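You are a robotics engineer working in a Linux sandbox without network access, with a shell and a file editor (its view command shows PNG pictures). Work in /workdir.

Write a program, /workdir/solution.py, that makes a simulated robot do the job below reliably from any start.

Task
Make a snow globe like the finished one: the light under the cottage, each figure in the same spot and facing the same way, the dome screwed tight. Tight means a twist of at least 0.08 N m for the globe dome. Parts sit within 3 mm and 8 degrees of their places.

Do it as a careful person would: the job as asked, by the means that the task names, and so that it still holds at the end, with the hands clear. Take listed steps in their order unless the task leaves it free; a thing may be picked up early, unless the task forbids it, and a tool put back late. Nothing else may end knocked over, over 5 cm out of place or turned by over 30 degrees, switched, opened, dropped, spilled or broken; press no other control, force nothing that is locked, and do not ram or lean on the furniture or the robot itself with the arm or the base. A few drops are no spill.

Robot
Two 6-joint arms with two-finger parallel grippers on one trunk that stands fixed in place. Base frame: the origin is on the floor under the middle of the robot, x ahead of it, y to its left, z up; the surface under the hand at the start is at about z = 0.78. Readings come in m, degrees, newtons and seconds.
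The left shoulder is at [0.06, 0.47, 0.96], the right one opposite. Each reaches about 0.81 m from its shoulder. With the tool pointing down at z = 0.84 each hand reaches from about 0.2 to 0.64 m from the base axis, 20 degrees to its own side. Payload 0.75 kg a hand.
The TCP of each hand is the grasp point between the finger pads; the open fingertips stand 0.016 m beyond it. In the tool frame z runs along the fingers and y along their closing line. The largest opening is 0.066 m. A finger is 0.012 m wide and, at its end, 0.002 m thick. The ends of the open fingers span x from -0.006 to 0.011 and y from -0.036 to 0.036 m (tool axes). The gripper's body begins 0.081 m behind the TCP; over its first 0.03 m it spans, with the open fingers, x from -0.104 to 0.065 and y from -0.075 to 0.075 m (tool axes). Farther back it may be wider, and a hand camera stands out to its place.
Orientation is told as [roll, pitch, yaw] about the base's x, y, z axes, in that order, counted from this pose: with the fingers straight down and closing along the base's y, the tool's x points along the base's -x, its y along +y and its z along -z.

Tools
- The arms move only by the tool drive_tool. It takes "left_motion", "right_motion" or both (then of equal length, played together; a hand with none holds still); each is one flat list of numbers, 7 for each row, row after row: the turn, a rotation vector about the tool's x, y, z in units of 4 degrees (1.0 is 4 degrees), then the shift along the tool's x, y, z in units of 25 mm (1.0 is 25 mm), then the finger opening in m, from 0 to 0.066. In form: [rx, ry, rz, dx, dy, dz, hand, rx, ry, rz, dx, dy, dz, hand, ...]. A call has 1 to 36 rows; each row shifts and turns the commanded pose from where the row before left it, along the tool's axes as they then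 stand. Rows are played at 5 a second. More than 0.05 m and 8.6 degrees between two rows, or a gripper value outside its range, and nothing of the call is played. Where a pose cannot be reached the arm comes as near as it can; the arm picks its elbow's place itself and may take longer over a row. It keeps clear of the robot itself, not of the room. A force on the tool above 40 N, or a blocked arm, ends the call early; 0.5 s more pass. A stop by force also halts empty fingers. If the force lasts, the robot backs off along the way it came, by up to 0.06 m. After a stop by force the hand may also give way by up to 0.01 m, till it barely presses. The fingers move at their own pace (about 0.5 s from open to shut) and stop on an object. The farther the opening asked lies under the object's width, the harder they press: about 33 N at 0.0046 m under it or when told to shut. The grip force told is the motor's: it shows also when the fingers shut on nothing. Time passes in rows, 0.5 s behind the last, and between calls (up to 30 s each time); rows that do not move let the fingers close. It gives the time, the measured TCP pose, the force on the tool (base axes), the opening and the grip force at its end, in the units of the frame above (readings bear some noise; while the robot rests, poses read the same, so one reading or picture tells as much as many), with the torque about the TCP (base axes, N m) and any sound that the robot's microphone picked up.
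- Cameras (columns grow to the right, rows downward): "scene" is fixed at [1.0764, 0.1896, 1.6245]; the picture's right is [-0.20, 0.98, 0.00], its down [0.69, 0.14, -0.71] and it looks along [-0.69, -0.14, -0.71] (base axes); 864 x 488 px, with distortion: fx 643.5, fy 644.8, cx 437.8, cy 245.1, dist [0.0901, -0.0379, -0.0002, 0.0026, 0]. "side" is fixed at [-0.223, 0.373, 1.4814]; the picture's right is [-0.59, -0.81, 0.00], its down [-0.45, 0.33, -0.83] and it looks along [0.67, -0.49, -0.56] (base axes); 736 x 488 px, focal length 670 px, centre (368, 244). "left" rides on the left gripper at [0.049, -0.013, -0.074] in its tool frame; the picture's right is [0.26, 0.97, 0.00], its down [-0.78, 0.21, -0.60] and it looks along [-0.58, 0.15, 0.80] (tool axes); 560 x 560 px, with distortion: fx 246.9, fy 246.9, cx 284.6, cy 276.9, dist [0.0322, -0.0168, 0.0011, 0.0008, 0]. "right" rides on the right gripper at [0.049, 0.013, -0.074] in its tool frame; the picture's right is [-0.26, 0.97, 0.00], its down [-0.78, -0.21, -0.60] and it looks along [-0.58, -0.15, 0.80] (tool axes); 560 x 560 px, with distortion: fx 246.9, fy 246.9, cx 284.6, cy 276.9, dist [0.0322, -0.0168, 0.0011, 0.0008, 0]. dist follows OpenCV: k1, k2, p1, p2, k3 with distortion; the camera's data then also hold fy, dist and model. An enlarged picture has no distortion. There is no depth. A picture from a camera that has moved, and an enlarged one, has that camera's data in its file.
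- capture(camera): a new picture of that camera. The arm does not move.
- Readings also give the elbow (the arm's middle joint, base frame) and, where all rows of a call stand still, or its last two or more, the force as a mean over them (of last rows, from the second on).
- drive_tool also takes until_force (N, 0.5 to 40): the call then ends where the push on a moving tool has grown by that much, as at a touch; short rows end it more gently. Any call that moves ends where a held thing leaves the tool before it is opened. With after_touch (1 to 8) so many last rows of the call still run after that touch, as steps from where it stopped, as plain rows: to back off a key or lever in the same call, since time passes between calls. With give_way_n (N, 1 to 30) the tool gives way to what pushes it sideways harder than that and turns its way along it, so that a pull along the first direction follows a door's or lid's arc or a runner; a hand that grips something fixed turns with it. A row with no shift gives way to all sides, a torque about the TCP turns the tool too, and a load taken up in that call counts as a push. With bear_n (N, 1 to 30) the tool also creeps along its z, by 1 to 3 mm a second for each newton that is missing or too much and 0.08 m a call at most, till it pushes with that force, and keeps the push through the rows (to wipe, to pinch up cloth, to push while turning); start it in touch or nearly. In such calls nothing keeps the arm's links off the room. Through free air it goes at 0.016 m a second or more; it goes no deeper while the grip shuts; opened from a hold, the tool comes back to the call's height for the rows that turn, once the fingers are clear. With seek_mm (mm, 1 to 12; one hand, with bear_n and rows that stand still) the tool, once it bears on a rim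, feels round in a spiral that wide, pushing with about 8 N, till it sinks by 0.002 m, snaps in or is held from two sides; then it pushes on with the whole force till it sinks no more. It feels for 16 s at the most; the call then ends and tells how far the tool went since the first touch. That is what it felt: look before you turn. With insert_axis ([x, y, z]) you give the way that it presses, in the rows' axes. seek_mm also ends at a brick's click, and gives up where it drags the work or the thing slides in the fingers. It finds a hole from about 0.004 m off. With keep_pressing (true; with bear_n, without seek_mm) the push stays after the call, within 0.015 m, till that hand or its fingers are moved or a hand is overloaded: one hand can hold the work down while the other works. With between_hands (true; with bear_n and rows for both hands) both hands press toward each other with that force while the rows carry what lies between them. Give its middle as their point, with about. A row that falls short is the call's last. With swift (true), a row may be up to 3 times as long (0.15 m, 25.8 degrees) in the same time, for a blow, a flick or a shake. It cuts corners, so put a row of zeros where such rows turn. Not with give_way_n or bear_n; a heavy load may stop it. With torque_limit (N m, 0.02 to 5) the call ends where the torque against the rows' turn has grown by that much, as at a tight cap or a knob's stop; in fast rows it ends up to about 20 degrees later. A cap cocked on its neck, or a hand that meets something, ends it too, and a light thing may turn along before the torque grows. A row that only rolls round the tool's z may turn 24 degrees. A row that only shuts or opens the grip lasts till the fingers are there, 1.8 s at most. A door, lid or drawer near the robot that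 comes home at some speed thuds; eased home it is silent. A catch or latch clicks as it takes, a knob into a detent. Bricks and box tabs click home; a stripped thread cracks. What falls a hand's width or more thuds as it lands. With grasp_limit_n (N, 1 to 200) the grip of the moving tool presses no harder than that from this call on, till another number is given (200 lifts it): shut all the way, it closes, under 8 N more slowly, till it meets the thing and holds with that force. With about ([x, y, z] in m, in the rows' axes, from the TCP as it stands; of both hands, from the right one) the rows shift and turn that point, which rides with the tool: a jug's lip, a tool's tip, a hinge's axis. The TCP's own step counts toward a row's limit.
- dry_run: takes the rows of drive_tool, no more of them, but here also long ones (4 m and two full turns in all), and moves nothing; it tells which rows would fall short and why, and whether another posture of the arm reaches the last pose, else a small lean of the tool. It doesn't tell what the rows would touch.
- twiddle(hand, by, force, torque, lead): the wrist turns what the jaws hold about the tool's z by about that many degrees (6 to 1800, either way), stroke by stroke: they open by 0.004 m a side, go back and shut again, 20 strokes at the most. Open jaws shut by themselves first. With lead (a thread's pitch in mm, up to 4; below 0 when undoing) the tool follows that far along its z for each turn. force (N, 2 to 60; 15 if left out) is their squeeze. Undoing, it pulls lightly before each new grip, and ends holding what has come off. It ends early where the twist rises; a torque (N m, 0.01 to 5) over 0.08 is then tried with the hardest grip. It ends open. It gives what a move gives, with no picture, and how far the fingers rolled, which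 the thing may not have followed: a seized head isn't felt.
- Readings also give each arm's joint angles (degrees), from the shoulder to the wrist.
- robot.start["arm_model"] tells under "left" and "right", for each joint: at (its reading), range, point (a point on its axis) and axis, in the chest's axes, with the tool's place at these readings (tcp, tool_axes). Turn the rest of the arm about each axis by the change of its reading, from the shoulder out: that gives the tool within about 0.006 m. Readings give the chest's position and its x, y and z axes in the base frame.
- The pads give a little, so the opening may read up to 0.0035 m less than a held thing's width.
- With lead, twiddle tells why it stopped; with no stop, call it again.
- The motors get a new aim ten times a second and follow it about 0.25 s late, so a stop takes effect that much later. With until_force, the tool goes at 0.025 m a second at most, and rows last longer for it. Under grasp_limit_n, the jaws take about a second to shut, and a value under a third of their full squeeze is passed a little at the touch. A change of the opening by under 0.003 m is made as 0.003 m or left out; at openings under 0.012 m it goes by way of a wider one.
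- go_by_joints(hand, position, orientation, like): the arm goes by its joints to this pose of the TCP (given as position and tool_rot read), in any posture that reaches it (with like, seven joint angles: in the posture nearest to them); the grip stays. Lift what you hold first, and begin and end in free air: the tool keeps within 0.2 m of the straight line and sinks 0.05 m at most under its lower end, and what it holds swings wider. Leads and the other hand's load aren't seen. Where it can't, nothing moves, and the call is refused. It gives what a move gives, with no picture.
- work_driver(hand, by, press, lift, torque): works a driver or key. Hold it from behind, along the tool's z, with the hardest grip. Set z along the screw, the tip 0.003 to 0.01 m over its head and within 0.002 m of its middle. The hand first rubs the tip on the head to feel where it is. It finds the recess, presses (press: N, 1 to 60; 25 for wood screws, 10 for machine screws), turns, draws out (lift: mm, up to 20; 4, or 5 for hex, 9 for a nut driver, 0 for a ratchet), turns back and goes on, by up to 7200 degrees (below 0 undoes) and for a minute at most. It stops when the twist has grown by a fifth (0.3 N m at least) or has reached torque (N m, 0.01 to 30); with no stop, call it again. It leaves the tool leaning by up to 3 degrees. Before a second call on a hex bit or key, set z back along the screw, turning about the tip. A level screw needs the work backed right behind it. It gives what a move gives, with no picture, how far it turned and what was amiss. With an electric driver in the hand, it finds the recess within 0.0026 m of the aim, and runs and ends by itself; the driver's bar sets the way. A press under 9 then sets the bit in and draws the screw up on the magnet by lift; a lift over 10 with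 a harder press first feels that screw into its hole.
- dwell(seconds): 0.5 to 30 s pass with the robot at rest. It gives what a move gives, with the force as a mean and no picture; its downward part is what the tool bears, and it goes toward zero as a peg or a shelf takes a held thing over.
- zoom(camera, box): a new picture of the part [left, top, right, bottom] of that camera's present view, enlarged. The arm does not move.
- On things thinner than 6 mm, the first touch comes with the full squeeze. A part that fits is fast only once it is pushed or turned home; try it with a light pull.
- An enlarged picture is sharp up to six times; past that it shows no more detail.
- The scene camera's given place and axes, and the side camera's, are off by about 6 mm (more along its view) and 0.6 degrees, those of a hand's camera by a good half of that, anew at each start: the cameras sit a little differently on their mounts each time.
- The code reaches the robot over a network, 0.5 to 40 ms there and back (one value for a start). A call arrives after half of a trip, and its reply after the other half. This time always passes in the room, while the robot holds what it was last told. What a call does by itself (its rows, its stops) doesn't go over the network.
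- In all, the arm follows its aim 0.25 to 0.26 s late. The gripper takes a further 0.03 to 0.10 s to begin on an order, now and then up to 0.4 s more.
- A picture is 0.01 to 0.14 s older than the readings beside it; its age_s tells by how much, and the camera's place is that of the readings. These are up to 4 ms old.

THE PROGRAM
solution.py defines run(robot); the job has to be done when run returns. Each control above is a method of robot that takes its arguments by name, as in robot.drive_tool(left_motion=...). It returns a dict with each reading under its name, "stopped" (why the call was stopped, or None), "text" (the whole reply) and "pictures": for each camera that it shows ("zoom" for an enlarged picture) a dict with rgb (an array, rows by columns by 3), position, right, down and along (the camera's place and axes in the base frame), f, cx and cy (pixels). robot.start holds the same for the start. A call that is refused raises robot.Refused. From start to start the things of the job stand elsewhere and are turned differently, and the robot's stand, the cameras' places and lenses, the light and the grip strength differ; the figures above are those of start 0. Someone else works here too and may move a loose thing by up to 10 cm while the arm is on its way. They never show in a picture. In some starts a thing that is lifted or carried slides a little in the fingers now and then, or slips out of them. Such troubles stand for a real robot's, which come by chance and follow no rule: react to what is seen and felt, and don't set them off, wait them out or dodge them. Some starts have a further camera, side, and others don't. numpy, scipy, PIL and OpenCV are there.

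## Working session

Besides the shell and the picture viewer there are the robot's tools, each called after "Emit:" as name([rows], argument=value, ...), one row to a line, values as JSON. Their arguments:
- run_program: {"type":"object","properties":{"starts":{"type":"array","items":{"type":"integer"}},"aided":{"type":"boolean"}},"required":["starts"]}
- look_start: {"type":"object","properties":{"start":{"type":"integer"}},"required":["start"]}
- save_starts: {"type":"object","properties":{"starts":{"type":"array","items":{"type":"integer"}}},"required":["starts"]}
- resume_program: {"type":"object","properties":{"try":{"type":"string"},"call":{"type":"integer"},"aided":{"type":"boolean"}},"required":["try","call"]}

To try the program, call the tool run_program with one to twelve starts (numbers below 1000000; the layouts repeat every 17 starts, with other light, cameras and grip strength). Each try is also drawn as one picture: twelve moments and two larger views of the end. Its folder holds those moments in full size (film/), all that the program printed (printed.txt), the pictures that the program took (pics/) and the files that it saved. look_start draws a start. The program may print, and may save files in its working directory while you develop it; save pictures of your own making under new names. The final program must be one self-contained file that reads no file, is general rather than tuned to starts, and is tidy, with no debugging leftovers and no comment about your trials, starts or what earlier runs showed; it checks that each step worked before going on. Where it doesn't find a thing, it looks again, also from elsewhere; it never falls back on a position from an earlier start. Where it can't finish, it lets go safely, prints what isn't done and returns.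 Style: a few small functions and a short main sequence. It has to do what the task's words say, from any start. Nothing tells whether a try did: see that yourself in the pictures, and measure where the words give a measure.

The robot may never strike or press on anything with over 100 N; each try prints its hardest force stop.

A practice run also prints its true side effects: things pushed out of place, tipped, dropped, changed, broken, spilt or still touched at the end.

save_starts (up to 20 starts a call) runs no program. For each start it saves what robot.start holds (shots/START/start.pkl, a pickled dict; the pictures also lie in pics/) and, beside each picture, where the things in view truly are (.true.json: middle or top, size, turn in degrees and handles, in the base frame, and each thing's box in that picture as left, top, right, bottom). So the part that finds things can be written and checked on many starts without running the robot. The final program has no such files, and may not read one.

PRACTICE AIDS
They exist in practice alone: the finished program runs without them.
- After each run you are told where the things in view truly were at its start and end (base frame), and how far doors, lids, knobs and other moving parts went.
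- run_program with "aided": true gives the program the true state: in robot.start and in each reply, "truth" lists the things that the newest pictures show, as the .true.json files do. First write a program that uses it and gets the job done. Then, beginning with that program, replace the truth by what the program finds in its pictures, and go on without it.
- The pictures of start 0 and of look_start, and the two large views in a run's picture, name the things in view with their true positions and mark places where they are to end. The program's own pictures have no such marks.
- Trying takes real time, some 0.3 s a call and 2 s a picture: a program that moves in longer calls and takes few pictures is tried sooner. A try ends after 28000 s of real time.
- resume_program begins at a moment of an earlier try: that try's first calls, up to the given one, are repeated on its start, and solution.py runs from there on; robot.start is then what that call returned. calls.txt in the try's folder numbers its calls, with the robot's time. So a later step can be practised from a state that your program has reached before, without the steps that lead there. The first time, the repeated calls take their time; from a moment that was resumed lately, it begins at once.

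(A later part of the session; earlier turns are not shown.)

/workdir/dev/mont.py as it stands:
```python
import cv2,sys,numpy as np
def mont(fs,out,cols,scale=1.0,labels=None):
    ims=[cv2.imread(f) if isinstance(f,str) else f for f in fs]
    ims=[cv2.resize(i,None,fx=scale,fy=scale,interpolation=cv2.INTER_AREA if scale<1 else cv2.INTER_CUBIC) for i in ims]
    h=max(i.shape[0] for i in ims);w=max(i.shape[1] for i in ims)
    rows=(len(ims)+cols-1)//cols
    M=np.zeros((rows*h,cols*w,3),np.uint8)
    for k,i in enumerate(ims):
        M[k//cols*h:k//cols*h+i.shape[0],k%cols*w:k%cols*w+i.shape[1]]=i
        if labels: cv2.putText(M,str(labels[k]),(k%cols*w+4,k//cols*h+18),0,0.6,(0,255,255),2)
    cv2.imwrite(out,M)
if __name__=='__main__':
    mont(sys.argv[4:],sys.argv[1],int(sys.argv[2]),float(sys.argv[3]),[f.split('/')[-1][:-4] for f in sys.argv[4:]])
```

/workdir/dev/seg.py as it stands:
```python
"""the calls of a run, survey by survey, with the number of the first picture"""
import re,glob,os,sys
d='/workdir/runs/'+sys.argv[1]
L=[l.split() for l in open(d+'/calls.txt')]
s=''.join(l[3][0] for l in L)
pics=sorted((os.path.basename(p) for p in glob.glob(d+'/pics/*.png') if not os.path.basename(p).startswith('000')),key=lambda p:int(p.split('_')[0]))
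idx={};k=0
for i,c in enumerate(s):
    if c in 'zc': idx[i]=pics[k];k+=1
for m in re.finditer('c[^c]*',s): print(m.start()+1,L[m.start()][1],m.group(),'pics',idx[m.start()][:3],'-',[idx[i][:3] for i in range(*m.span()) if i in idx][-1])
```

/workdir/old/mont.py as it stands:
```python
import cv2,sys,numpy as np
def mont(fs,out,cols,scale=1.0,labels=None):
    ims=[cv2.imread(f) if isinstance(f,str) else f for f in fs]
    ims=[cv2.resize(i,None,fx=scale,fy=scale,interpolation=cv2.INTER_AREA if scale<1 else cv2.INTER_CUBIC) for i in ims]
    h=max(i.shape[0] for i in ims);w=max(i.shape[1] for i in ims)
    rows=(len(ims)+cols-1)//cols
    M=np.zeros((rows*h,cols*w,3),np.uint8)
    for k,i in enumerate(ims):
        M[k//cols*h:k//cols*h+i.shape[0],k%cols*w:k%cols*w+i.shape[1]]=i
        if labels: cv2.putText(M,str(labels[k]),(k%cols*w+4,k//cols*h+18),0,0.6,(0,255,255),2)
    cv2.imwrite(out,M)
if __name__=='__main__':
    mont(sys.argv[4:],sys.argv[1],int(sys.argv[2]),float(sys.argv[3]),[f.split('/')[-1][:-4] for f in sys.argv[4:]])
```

```bash
cd /workdir && sed -n 415,530p runs/114_start368/calls.txt | cut -c1-160; ls runs/114_start368/pics | grep png | awk -F_ '$1>=415 && $1<=500' | tr '\n' ' '
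```

```text
415 623.5 s zoom
416 625.3 s drive_tool
417 625.3 s zoom
418 626.9 s drive_tool
419 626.9 s zoom
420 628.0 s zoom
421 638.4 s zoom
422 644.1 s drive_tool
423 644.1 s capture
424 644.6 s zoom
425 644.6 s zoom
426 644.7 s zoom
427 644.7 s zoom
428 644.8 s zoom
429 644.8 s zoom
430 644.9 s zoom
431 645.7 s zoom
432 646.0 s zoom
433 651.7 s drive_tool
434 651.7 s zoom
435 653.4 s drive_tool
436 657.0 s drive_tool
437 657.0 s zoom
438 658.6 s drive_tool
439 660.4 s drive_tool
440 663.3 s drive_tool
441 665.7 s drive_tool
442 667.1 s drive_tool
443 669.4 s drive_tool
444 673.6 s drive_tool
445 673.7 s capture
446 674.1 s zoom
447 674.1 s zoom
448 674.2 s zoom
449 674.2 s zoom
450 674.3 s zoom
451 674.3 s zoom
452 674.4 s zoom
453 675.2 s zoom
454 675.5 s zoom
455 682.2 s drive_tool
456 684.4 s drive_tool
457 684.4 s zoom
458 686.2 s drive_tool
459 686.2 s zoom
460 688.0 s drive_tool
461 688.1 s zoom
462 689.4 s zoom
463 699.6 s zoom
464 705.3 s drive_tool
465 705.3 s capture
466 705.7 s zoom
467 711.0 s drive_tool
468 711.0 s zoom
469 712.2 s drive_tool
470 716.0 s drive_tool
471 716.0 s zoom
472 717.8 s drive_tool
473 719.1 s drive_tool
474 722.2 s drive_tool
475 724.8 s drive_tool
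476 728.2 s drive_tool
477 728.2 s zoom
478 728.8 s zoom
479 733.8 s drive_tool
480 733.8 s zoom
481 734.2 s zoom
482 741.1 s drive_tool
483 744.6 s drive_tool
484 744.7 s zoom
485 745.0 s zoom
486 751.5 s drive_tool
487 751.5 s zoom
488 751.9 s zoom
489 757.8 s drive_tool
490 759.3 s drive_tool
491 759.3 s zoom
492 759.7 s zoom
493 764.0 s drive_tool
494 764.1 s zoom
495 764.4 s zoom
496 768.3 s drive_tool
497 769.6 s drive_tool
498 771.8 s drive_tool
499 773.1 s drive_tool
500 773.1 s zoom
501 777.3 s drive_tool
502 782.7 s drive_tool
503 782.8 s capture
504 790.5 s drive_tool
505 790.5 s zoom
506 793.8 s drive_tool
507 796.9 s drive_tool
508 797.0 s zoom
509 800.4 s drive_tool
510 801.7 s drive_tool
511 803.3 s drive_tool
512 804.4 s drive_tool
513 805.7 s drive_tool
514 806.8 s drive_tool
515 808.0 s drive_tool
516 809.2 s drive_tool
517 810.3 s drive_tool
518 811.5 s drive_tool
519 812.6 s drive_tool
520 813.7 s drive_tool
521 814.9 s drive_tool
522 816.0 s drive_tool
523 817.1 s drive_tool
524 818.3 s drive_tool
525 819.4 s drive_tool
526 820.6 s drive_tool
527 821.7 s drive_tool
528 822.8 s drive_tool
529 824.0 s drive_tool
530 825.1 s drive_tool
417_zoom.png 418_zoom.png 420_zoom.png 421_zoom.png 426_zoom.png 430_scene.png 431_zoom.png 433_zoom.png 436_zoom.png 444_scene.png 445_zoom.png 446_zoom.png 447_zoom.png 448_zoom.png 449_zoom.png 450_zoom.png 451_zoom.png 452_zoom.png 453_zoom.png 456_zoom.png 458_zoom.png 460_zoom.png 461_zoom.png 462_zoom.png 464_scene.png 465_zoom.png 466_zoom.png 467_zoom.png 468_zoom.png 469_zoom.png 470_zoom.png 471_zoom.png 472_zoom.png 473_zoom.png 475_zoom.png 478_zoom.png 486_scene.png 487_zoom.png 488_zoom.png 489_zoom.png 490_zoom.png 491_zoom.png 492_zoom.png 493_zoom.png 494_zoom.png 495_zoom.png 498_zoom.png 500_zoom.png 
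```

```bash
cd /workdir && P=runs/114_start368/pics && python3 dev/mont.py dev/m1.png 4 0.55 $P/420_zoom.png $P/421_zoom.png $P/426_zoom.png $P/430_scene.png $P/431_zoom.png $P/433_zoom.png $P/436_zoom.png $P/444_scene.png $P/456_zoom.png $P/462_zoom.png $P/464_scene.png $P/475_zoom.png $P/478_zoom.png $P/486_scene.png $P/498_zoom.png $P/500_zoom.png; python3 dev/seg.py 114_start368 | tail -40 | cut -c1-220
```

```text
3 9.1 czzzzzzzzzzzzzzzzzzzzzzzdzzddzdzdzzzd pics 004 - 044
40 47.2 czzzzzzzzzdzddzdddddzzddzzdzzddddzzdzzddddzdd pics 047 - 097
85 116.3 czzzzzzzzzdzdzdzdddzdddddddzzddzzdzzddzzdzzddddzdd pics 102 - 156
135 193.2 czzzzzzzzzdzddzdddddzzddzzdzzdddddddddzzdzzddddzdd pics 160 - 212
185 271.4 czzzzzzzzzdzdddzdddddddzddzddddd pics 215 - 244
217 332.3 czzzzzzzzzzddzdzdzzzd pics 250 - 269
238 358.9 czzzzzzzzzzdzdddzddddddzzddzzdzzdddzzdzzddddzdd pics 272 - 318
285 429.2 czzzzzzzzz pics 322 - 331
295 441.9 czzzzzzzzzzzzzdzdddzddddddzzddzzddzzddzzdzzddddzdd pics 332 - 381
345 519.1 czzzzzzzzzdzdddzddddddzzdzzdzzddzzdzzddddzdd pics 384 - 426
389 582.2 czdzddzddddddd pics 430 - 436
403 612.5 czzzzzzzzzddzdzdzzzd pics 444 - 462
423 644.1 czzzzzzzzzdzddzddddddd pics 464 - 478
445 673.7 czzzzzzzzzddzdzdzzzd pics 486 - 504
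465 705.3 czdzddzdddddzzdzzddzzdzzddzzdzzddddzdd pics 506 - 542
503 782.8 cdzddzddddddddddddddddddddddddddddddddzdzdddddddddddddddddddddddddddddzdzdddddddzddd pics 545 - 627
587 918.5 czzzzzzzzz pics 632 - 641
```

View /workdir/dev/m1.png

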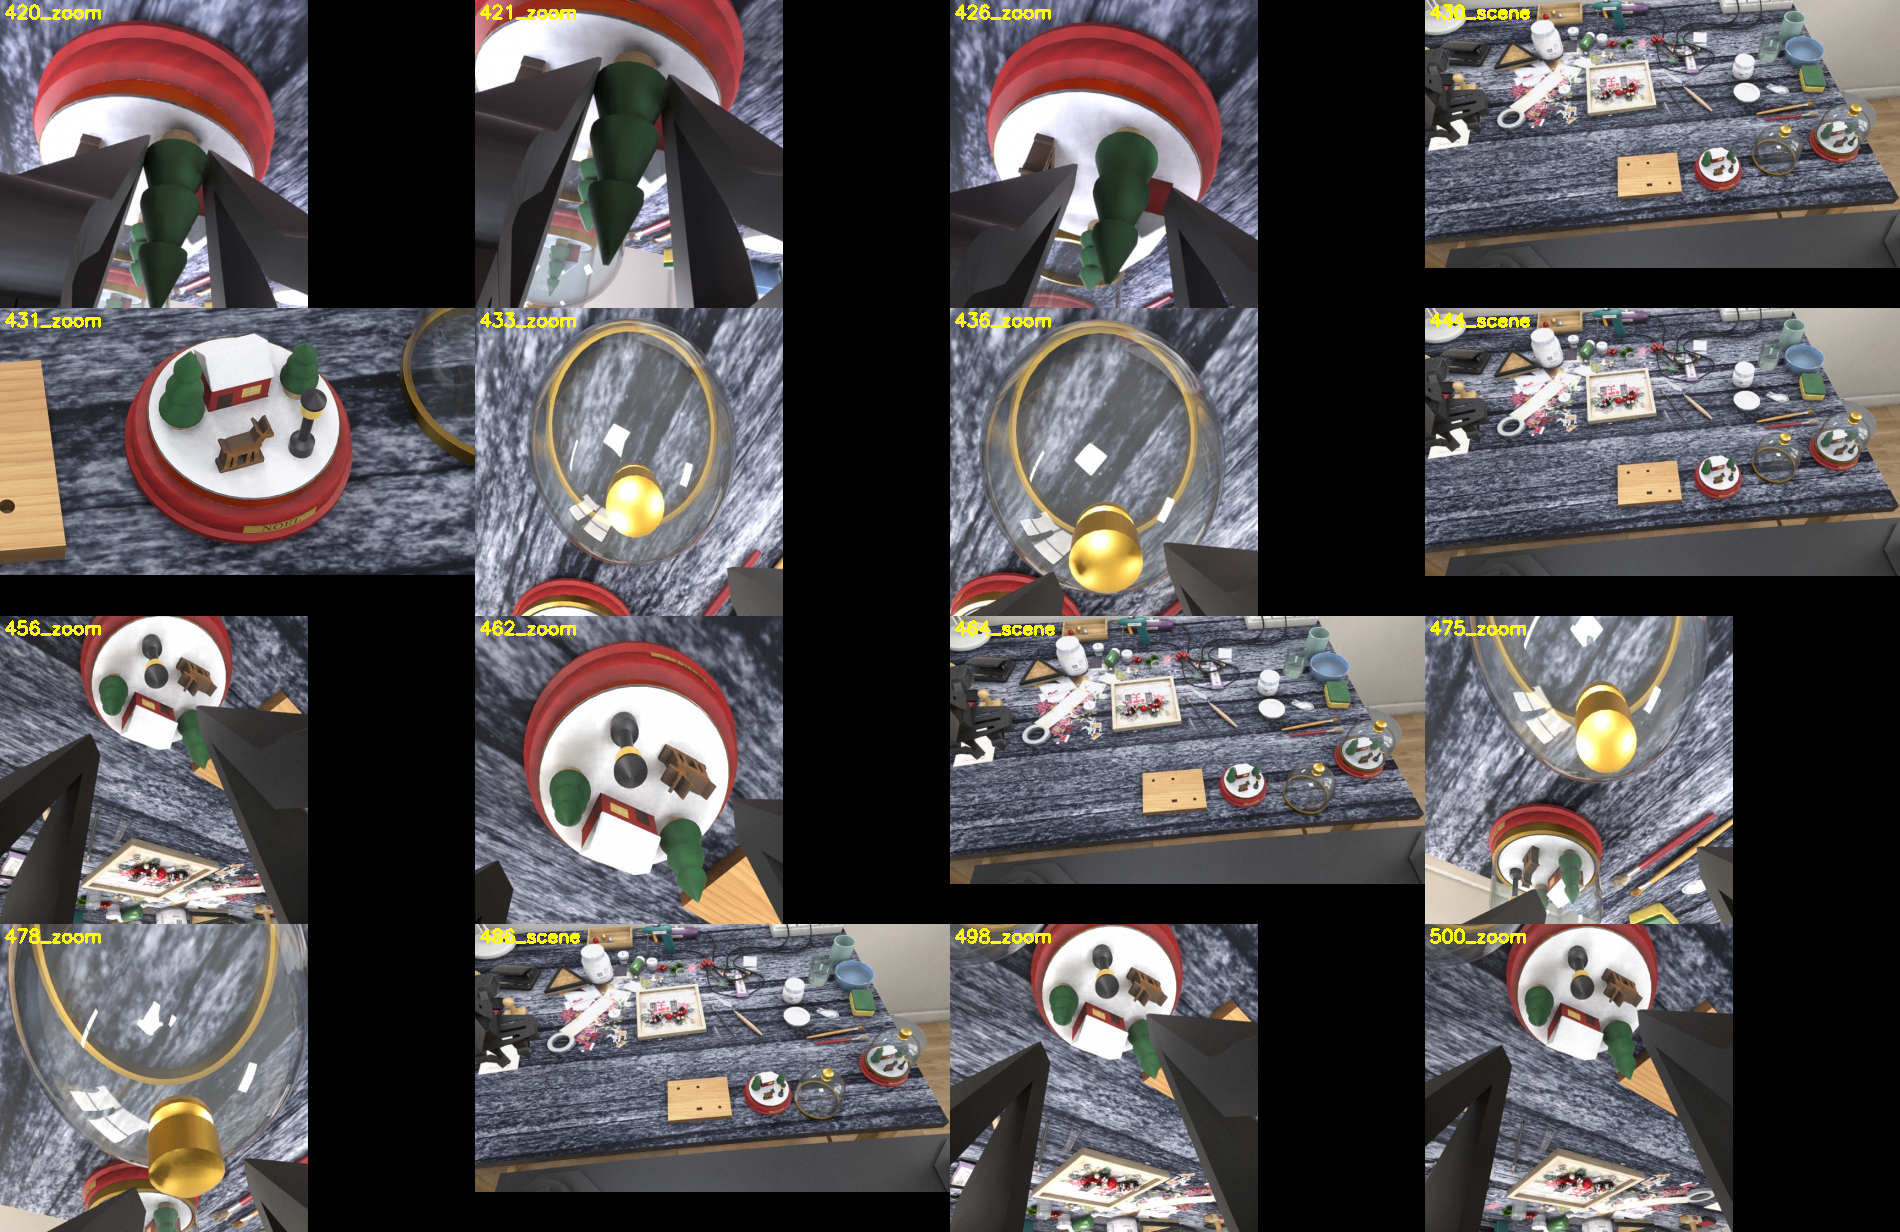

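```bash
cd /workdir && ls src && grep -n "dome" solution.py | head -100
```

```text
a_geom.py
b_view.py
c_kin.py
d_arm.py
e_plan.py
f_bench.py
g_skills.py
h_main.py
2:under the hand's camera, and screw the dome tight."""
179:    "dome": Shape(*[("gold", arc) for arc in hoop(55.6, 60, 11.2)],
189:    "deer": (-14, -28, 26.5), "lantern": (22, -30, 26.5), "dome": (0, 0, 25)}
190:RIMS = {"light": 7, "cottage": 4, "dome": 11}      # how deep each goes into the plinth (mm); pegs go 9.5 mm deep
191:THREAD, PITCH = 6.5 * MM, 4 * MM                   # how high above its seat the loose dome rests, and its way in one turn
194:                         ("gold", SHAPES["dome"].pieces[-1][1][::3] + 25 * Z), spacing=2)
377:    "dome": Kind("gold", 2.5 * MM, 0.28, [0], []),
628:ROUND = ("light", "tall fir", "small fir", "lantern", "dome")
732:    "dome": [(0, 26.2, 0, 129, 0, 0)]}
769:    if room.board is not None and name != "dome":
853:        """Whether the dome lies on the plinth."""
854:        return {"dome", "plinth"} <= set(self.things) and norm((self.things["dome"] - self.seat("dome"))[:3, 3]) < 20 * MM
861:        """The parts that have been seated on the plinth, the dome aside."""
862:        return [name for name in self.done if name in SEATS and name != "dome"]
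873:        domed = {"dome": 0, "sample": 25 * MM}
875:                    + [(GLASS, T @ pose(domed[name] * Z)) for name, T in things.items() if name in domed], things.get("board"))
931:    for base, rise, bears in (("plinth", 31.5 if name == "dome" else 36, lambda p: norm(p) < 48 * MM or "dome" in bench.done),
1041:    """Bring the places of all things up to date. Once the dome is on, it stands for the whole globe."""
1044:    loose = ["dome"] if "dome" in bench.done else [name for name in KINDS if name not in bench.done]
1059:    if "dome" in bench.done and "dome" in bench.things:
1060:        bench.things.setdefault("plinth", pose(TABLE * Z))[:2, 3] = bench.things["dome"][:2, 3]
1064:    """Whether a thing is seen where it was last; a plinth is judged by the dome if that covers it."""
1068:        name = "dome"
1078:    view, yaws = look(place(T, shape.corners), 15 * MM), range(0, 360, 5) if "dome" in bench.done else range(-8, 9, 4)
1088:        if in_view > 0.3 and not seen(share, "dome" in bench.done):
1108:    through_glass = name == "plinth" and (arm.load == "dome" or bench.covered())
1110:        if reach < 20 * MM and name in ("plinth", "board", "dome"):
1116:    if name in ("plinth", "board") and share > 0.45 and arm.load != "dome":     # the dome may tip the plinth
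1149:    if arm.load == "dome":                              # a slight swing takes its ring a long way
1159:    expected = lambda: raised(bench.seat(name), THREAD * (name == "dome"))
1175:def dome_is_on(bench, move):
1176:    """Whether the dome lies on its thread already, where it cannot be lifted without the plinth."""
1177:    if norm((move.start - bench.seat("dome"))[:2, 3]) > 15 * MM:
1182:    return check_seat(bench, move.arm, "dome")
1187:    names = ["board", "plinth"] if arm.side == "left" or "dome" in bench.done else ["plinth", "board"]
1219:    travel(arm, bench.room(), raised(T, RISE + 20 * MM * (arm.load == "dome")))
1287:    rim, floor = RIMS.get(arm.load, 9.5) * MM, THREAD * (arm.load == "dome")
1314:    """Bring the dome's knob over the plinth's middle: let go while cocked, the dome may snap upright and upset the figures."""
1316:        seat = bench.seat("dome")
1330:    for height in (90, 45, RIMS.get(name, 9.5) + 6)[name != "dome":]:
1334:    if name == "dome":
1393:# ---------------------------------------------------------------- screwing the dome
1395:TWIST_STEP, PRESS = 12, 16 * MM      # degrees between two readings of the twist; how far below the dome the hand aims
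1399:    """The arm, the grasp on the dome's knob and the range of yaws that give the longest turn."""
1400:    room, foot, options = bench.room("dome"), bench.things["dome"][:3, 3], []
1410:        raise Trouble("neither hand can turn the dome")
1415:    """Turn the dome through the poses, pressing on it so that the plinth stays put.
1419:        raise Trouble("the fingers did not close on the dome's knob")
1432:    """Turn the dome in strokes until two in a row find it tight, and see that it has gone all the way down."""
1436:    target = lambda yaw, above=0: pose(bench.things["dome"][:3, 3] + above * Z) @ turn(Z, yaw) @ grasp
1441:        sight(bench, arm, "dome", 25 * MM)
1444:            sight(bench, arm, "dome", 5 * MM)
1452:            sight(bench, arm, "dome", 12 * MM)
1455:    if tight < 2 or (bench.things["dome"] - bench.seat("dome"))[2, 3] > 4 * MM:
1456:        raise Trouble("the dome is not screwed down tight")
1462:STEPS = ["light", "cottage", "deer", "small fir", "lantern", "tall fir", "dome", "screwing"]
1474:        elif name != "dome" or not dome_is_on(bench, move):
1506:    name = "dome" if step == "screwing" else step
```

Emit:
run_program(starts=[359,360,362,364])

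```text
start 359: the program ran to its end; ended at 767 s after 443 calls; force stops 0; side effects: none; picture: runs/115_start359/film.png
truly, at the start (base frame, m): globe plinth middle [0.489, -0.247, 0.798], turned -113.0 degrees; button light middle [0.468, 0.052, 0.792], turned -103.0 degrees; toy cottage middle [0.355, 0.048, 0.8], turned 28.0 degrees; tall fir middle [0.364, -0.167, 0.818], turned -7.0 degrees; small fir middle [0.39, -0.402, 0.807], turned 33.0 degrees; toy deer middle [0.415, -0.051, 0.81], turned -90.0 degrees; toy lantern middle [0.485, 0.005, 0.819], turned -90.0 degrees; globe dome middle [0.511, -0.416, 0.85], turned -90.0 degrees; greeting card middle [0.68, 0.53, 0.78], turned -84.0 degrees; patterned paper sheet middle [0.7, 0.705, 0.78], its own corners [[0.64, 0.774, 0.78], [0.631, 0.645, 0.78], [0.76, 0.635, 0.78], [0.77, 0.765, 0.78]], 100% lying open; figure board middle [0.45, -0.05, 0.788], turned -90.0 degrees; foam tape roll middle [0.699, 0.359, 0.785], turned -90.0 degrees
truly, at the end (base frame, m): globe plinth middle [0.487, -0.248, 0.798], turned -119.0 degrees; button light middle [0.506, -0.259, 0.817], turned -103.0 degrees; toy cottage middle [0.507, -0.259, 0.832], turned -119.0 degrees; tall fir middle [0.512, -0.221, 0.844], turned -121.0 degrees; small fir middle [0.477, -0.284, 0.833], turned 124.0 degrees; toy deer middle [0.469, -0.223, 0.83], turned -119.0 degrees; toy lantern middle [0.451, -0.253, 0.839], turned -120.0 degrees; globe dome middle [0.487, -0.248, 0.876], turned 99.0 degrees; finished snow globe middle [0.454, -0.564, 0.863], turned -91.0 degrees; soft dusting brush middle [0.624, -0.51, 0.785], turned -87.0 degrees; flat paintbrush middle [0.659, -0.5, 0.785], turned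 -82.0 degrees
The snow globe is finished.

start 360: the program ran to its end; ended at 869 s after 573 calls; force stops 0; side effects: none; picture: runs/115_start360/film.png
truly, at the start (base frame, m): globe plinth middle [0.365, -0.176, 0.798], turned 180.0 degrees; button light middle [0.481, -0.04, 0.792], turned 101.0 degrees; toy cottage middle [0.472, 0.112, 0.8], turned -68.0 degrees; tall fir middle [0.409, 0.251, 0.818], turned -139.0 degrees; small fir middle [0.461, -0.266, 0.807], turned -163.0 degrees; toy deer middle [0.312, 0.027, 0.81], turned -88.0 degrees; toy lantern middle [0.38, 0.085, 0.819], turned -88.0 degrees; globe dome middle [0.345, -0.337, 0.85], turned -13.0 degrees; figure board middle [0.347, 0.029, 0.788], turned -88.0 degrees; finished snow globe middle [0.327, -0.503, 0.863], turned -85.0 degrees; soft dusting brush middle [0.524, -0.41, 0.785], turned -87.0 degrees; flat paintbrush middle [0.559, -0.4, 0.785], turned -82.0 degrees; small sorting dish middle [0.625, -0.29, 0.793], turned -90.0 degrees; snow paint jar lid middle [0.73, -0.3, 0.838], turned -130.0 degrees; paste spatula middle [0.676, -0.106, 0.787], turned -147.0 degrees; snow paint jar middle [0.73, -0.3, 0.808], turned -130.0 degrees
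truly, at the end (base frame, m): globe plinth middle [0.365, -0.176, 0.798], turned 180.0 degrees; button light middle [0.365, -0.197, 0.817], turned 9.0 degrees; toy cottage middle [0.365, -0.197, 0.832], turned 180.0 degrees; tall fir middle [0.401, -0.184, 0.844], turned 178.0 degrees; small fir middle [0.329, -0.184, 0.833], turned -132.0 degrees; toy deer middle [0.378, -0.148, 0.83], turned 180.0 degrees; toy lantern middle [0.343, -0.146, 0.839], turned 165.0 degrees; globe dome middle [0.365, -0.176, 0.876], turned -68.0 degrees; finished snow globe middle [0.327, -0.503, 0.863], turned -85.0 degrees; soft dusting brush middle [0.524, -0.41, 0.785], turned -87.0 degrees; flat paintbrush middle [0.559, -0.4, 0.785], turned -82.0 degrees; foam tape roll middle [0.599, 0.46, 0.785], turned -90.0 degrees; greeting card middle [0.58, 0.63, 0.78], turned -84.0 degrees; paper hat cutout middle [0.576, 0.378, 0.781], turned 101.0 degrees; sponge middle [0.67, -0.52, 0.796]; paper baubles cutout middle [0.627, 0.357, 0.782], turned -131.0 degrees
The snow globe is finished.

start 362: the program ran to its end; ended at 1030 s after 647 calls; force stops 0; side effects: none; picture: runs/115_start362/film.png
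truly, at the start (base frame, m): globe plinth middle [0.477, -0.115, 0.798], turned 102.0 degrees; button light middle [0.316, -0.174, 0.792], turned 172.0 degrees; toy cottage middle [0.497, 0.074, 0.8], turned -76.0 degrees; tall fir middle [0.336, -0.048, 0.818], turned -103.0 degrees; small fir middle [0.464, 0.205, 0.807], turned 8.0 degrees; toy deer middle [0.343, 0.081, 0.81], turned -85.0 degrees; toy lantern middle [0.408, 0.143, 0.819], turned -85.0 degrees; globe dome middle [0.362, -0.274, 0.85], turned -89.0 degrees; figure board middle [0.378, 0.085, 0.788], turned -85.0 degrees
truly, at the end (base frame, m): globe plinth middle [0.476, -0.116, 0.798], turned 101.0 degrees; button light middle [0.454, -0.12, 0.817], turned 172.0 degrees; toy cottage middle [0.455, -0.12, 0.832], turned 101.0 degrees; tall fir middle [0.475, -0.153, 0.844], turned -93.0 degrees; small fir middle [0.461, -0.083, 0.833], turned 68.0 degrees; toy deer middle [0.506, -0.124, 0.83], turned 101.0 degrees; toy lantern middle [0.501, -0.089, 0.839], turned -93.0 degrees; globe dome middle [0.476, -0.116, 0.876], turned 11.0 degrees; finished snow globe middle [0.456, -0.433, 0.863], turned -76.0 degrees; soft dusting brush middle [0.574, -0.36, 0.785], turned -87.0 degrees; paper hat cutout middle [0.626, 0.428, 0.781], turned 101.0 degrees; foam tape roll middle [0.649, 0.51, 0.785], turned -90.0 degrees; flat paintbrush middle [0.609, -0.35, 0.785], turned -82.0 degrees
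Trying again: the cottage is not where it was
The snow globe is finished.

start 364: the program ran to its end; ended at 1041 s after 632 calls; force stops 0; side effects: none; picture: runs/115_start364/film.png
truly, at the start (base frame, m): globe plinth middle [0.367, -0.137, 0.798], turned -1.0 degrees; button light middle [0.441, 0.123, 0.792], turned -54.0 degrees; toy cottage middle [0.468, 0.074, 0.8], turned -61.0 degrees; tall fir middle [0.348, 0.186, 0.818], turned 105.0 degrees; small fir middle [0.31, 0.254, 0.807], turned 114.0 degrees; toy deer middle [0.315, 0.049, 0.81], turned -90.0 degrees; toy lantern middle [0.385, 0.105, 0.819], turned -90.0 degrees; globe dome middle [0.394, -0.308, 0.85], turned -71.0 degrees; figure board middle [0.35, 0.05, 0.788], turned -90.0 degrees; clear wrapper middle [0.587, -0.028, 0.785], its own corners [[0.553, -0.024, 0.78], [0.561, -0.048, 0.78], [0.62, -0.025, 0.78], [0.615, -0.011, 0.781]], 72% lying open; paste spatula middle [0.676, -0.106, 0.787], turned -147.0 degrees; fine paintbrush middle [0.65, -0.05, 0.783], turned 23.0 degrees; fox card middle [0.579, 0.277, 0.781], turned -48.0 degrees; small sorting dish middle [0.625, -0.29, 0.793], turned -90.0 degrees; frosted paper sprig middle [0.604, 0.301, 0.78], turned 45.0 degrees; paper deer cutout middle [0.627, 0.282, 0.781], turned 23.0 degrees
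truly, at the end (base frame, m): globe plinth middle [0.369, -0.137, 0.798], turned -2.0 degrees; button light middle [0.37, -0.115, 0.817], turned 40.0 degrees; toy cottage middle [0.37, -0.115, 0.832], turned -2.0 degrees; tall fir middle [0.333, -0.128, 0.844], turned -149.0 degrees; small fir middle [0.405, -0.13, 0.833], turned -164.0 degrees; toy deer middle [0.355, -0.165, 0.83], turned -2.0 degrees; toy lantern middle [0.39, -0.167, 0.839], turned -2.0 degrees; globe dome middle [0.369, -0.137, 0.876], turned -144.0 degrees; finished snow globe middle [0.326, -0.498, 0.863], turned -82.0 degrees; soft dusting brush middle [0.524, -0.41, 0.785], turned -87.0 degrees; flat paintbrush middle [0.559, -0.4, 0.785], turned -82.0 degrees; foam tape roll middle [0.599, 0.46, 0.785], turned -90.0 degrees; greeting card middle [0.58, 0.63, 0.78], turned -84.0 degrees; paper hat cutout middle [0.576, 0.378, 0.781], turned 101.0 degrees; plywood sledge shape middle [0.611, 0.392, 0.783], turned 70.0 degrees; paper poinsettia middle [0.614, 0.395, 0.78], turned 63.0 degrees
Trying again: the cottage is not where it was
The snow globe is finished.
```

```bash
cd /workdir && python3 dev/judge.py <<'E'
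truly, at the end (base frame, m): globe plinth middle [0.487, -0.248, 0.798], turned -119.0 degrees; button light middle [0.506, -0.259, 0.817], turned -103.0 degrees; toy cottage middle [0.507, -0.259, 0.832], turned -119.0 degrees; tall fir middle [0.512, -0.221, 0.844], turned -121.0 degrees; small fir middle [0.477, -0.284, 0.833], turned 124.0 degrees; toy deer middle [0.469, -0.223, 0.83], turned -119.0 degrees; toy lantern middle [0.451, -0.253, 0.839], turned -120.0 degrees; globe dome middle [0.487, -0.248, 0.876], turned 99.0 degrees; finished snow globe middle [0.454, -0.564, 0.863], turned -91.0 degrees
truly, at the end (base frame, m): globe plinth middle [0.365, -0.176, 0.798], turned 180.0 degrees; button light middle [0.365, -0.197, 0.817], turned 9.0 degrees; toy cottage middle [0.365, -0.197, 0.832], turned 180.0 degrees; tall fir middle [0.401, -0.184, 0.844], turned 178.0 degrees; small fir middle [0.329, -0.184, 0.833], turned -132.0 degrees; toy deer middle [0.378, -0.148, 0.83], turned 180.0 degrees; toy lantern middle [0.343, -0.146, 0.839], turned 165.0 degrees; globe dome middle [0.365, -0.176, 0.876], turned -68.0 degrees; finished snow globe middle [0.327, -0.503, 0.863], turned -85.0 degrees
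truly, at the end (base frame, m): globe plinth middle [0.476, -0.116, 0.798], turned 101.0 degrees; button light middle [0.454, -0.12, 0.817], turned 172.0 degrees; toy cottage middle [0.455, -0.12, 0.832], turned 101.0 degrees; tall fir middle [0.475, -0.153, 0.844], turned -93.0 degrees; small fir middle [0.461, -0.083, 0.833], turned 68.0 degrees; toy deer middle [0.506, -0.124, 0.83], turned 101.0 degrees; toy lantern middle [0.501, -0.089, 0.839], turned -93.0 degrees; globe dome middle [0.476, -0.116, 0.876], turned 11.0 degrees; finished snow globe middle [0.456, -0.433, 0.863], turned -76.0 degrees
truly, at the end (base frame, m): globe plinth middle [0.369, -0.137, 0.798], turned -2.0 degrees; button light middle [0.37, -0.115, 0.817], turned 40.0 degrees; toy cottage middle [0.37, -0.115, 0.832], turned -2.0 degrees; tall fir middle [0.333, -0.128, 0.844], turned -149.0 degrees; small fir middle [0.405, -0.13, 0.833], turned -164.0 degrees; toy deer middle [0.355, -0.165, 0.83], turned -2.0 degrees; toy lantern middle [0.39, -0.167, 0.839], turned -2.0 degrees; globe dome middle [0.369, -0.137, 0.876], turned -144.0 degrees; finished snow globe middle [0.326, -0.498, 0.863], turned -82.0 degrees
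E
cat dev/judge.py
```

```text
light 0.4 | cottage 1.0/0deg | tall 0.8 | small 0.8 | deer 0.2/0deg | lantern 1.0 | dome 0.5
light 1.0 | cottage 1.1/0deg | tall 0.2 | small 0.2 | deer 0.3/0deg | lantern 0.2 | dome 0.5
light 0.5 | cottage 0.8/0deg | tall 0.2 | small 0.9 | deer 0.3/0deg | lantern 0.5 | dome 0.5
light 0.2 | cottage 0.6/0deg | tall 0.4 | small 0.4 | deer 0.6/0deg | lantern 0.8 | dome 0.5
"""judge the end state of the last batch from the reply's true places (paste the 'at the end' lines on stdin)"""
import sys,re,numpy as np
S={'button light':(0,22,37),'toy cottage':(0,22,52.5),'tall fir':(-36,8,64.2),'small fir':(36,8,53.2),'toy deer':(-13.3,-28,50),'toy lantern':(22,-30,59.2),'globe dome':(0,0,95.5)}
for line in sys.stdin:
    th={m[0].strip():(np.array(eval(m[1]))*1e3,float(m[2])) for m in re.findall(r'([a-z ]+) middle (\[[^]]*\]), turned (-?[\d.]+)',line)}
    if 'globe plinth' not in th: continue
    p,a=th['globe plinth'];c,s=np.cos(np.radians(a)),np.sin(np.radians(a));R=np.array([[c,-s,0],[s,c,0],[0,0,1]]);p[2]=780
    print(*[f"{n.split()[-2 if 'fir' in n else -1]} {np.linalg.norm(R.T@(th[n][0]-p)-v):.1f}"+(f"/{(th[n][1]-a+180)%360-180:.0f}deg" if n in('toy cottage','toy deer') else '') if n in th else n+' unseen' for n,v in S.items()],sep=' | ')
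```

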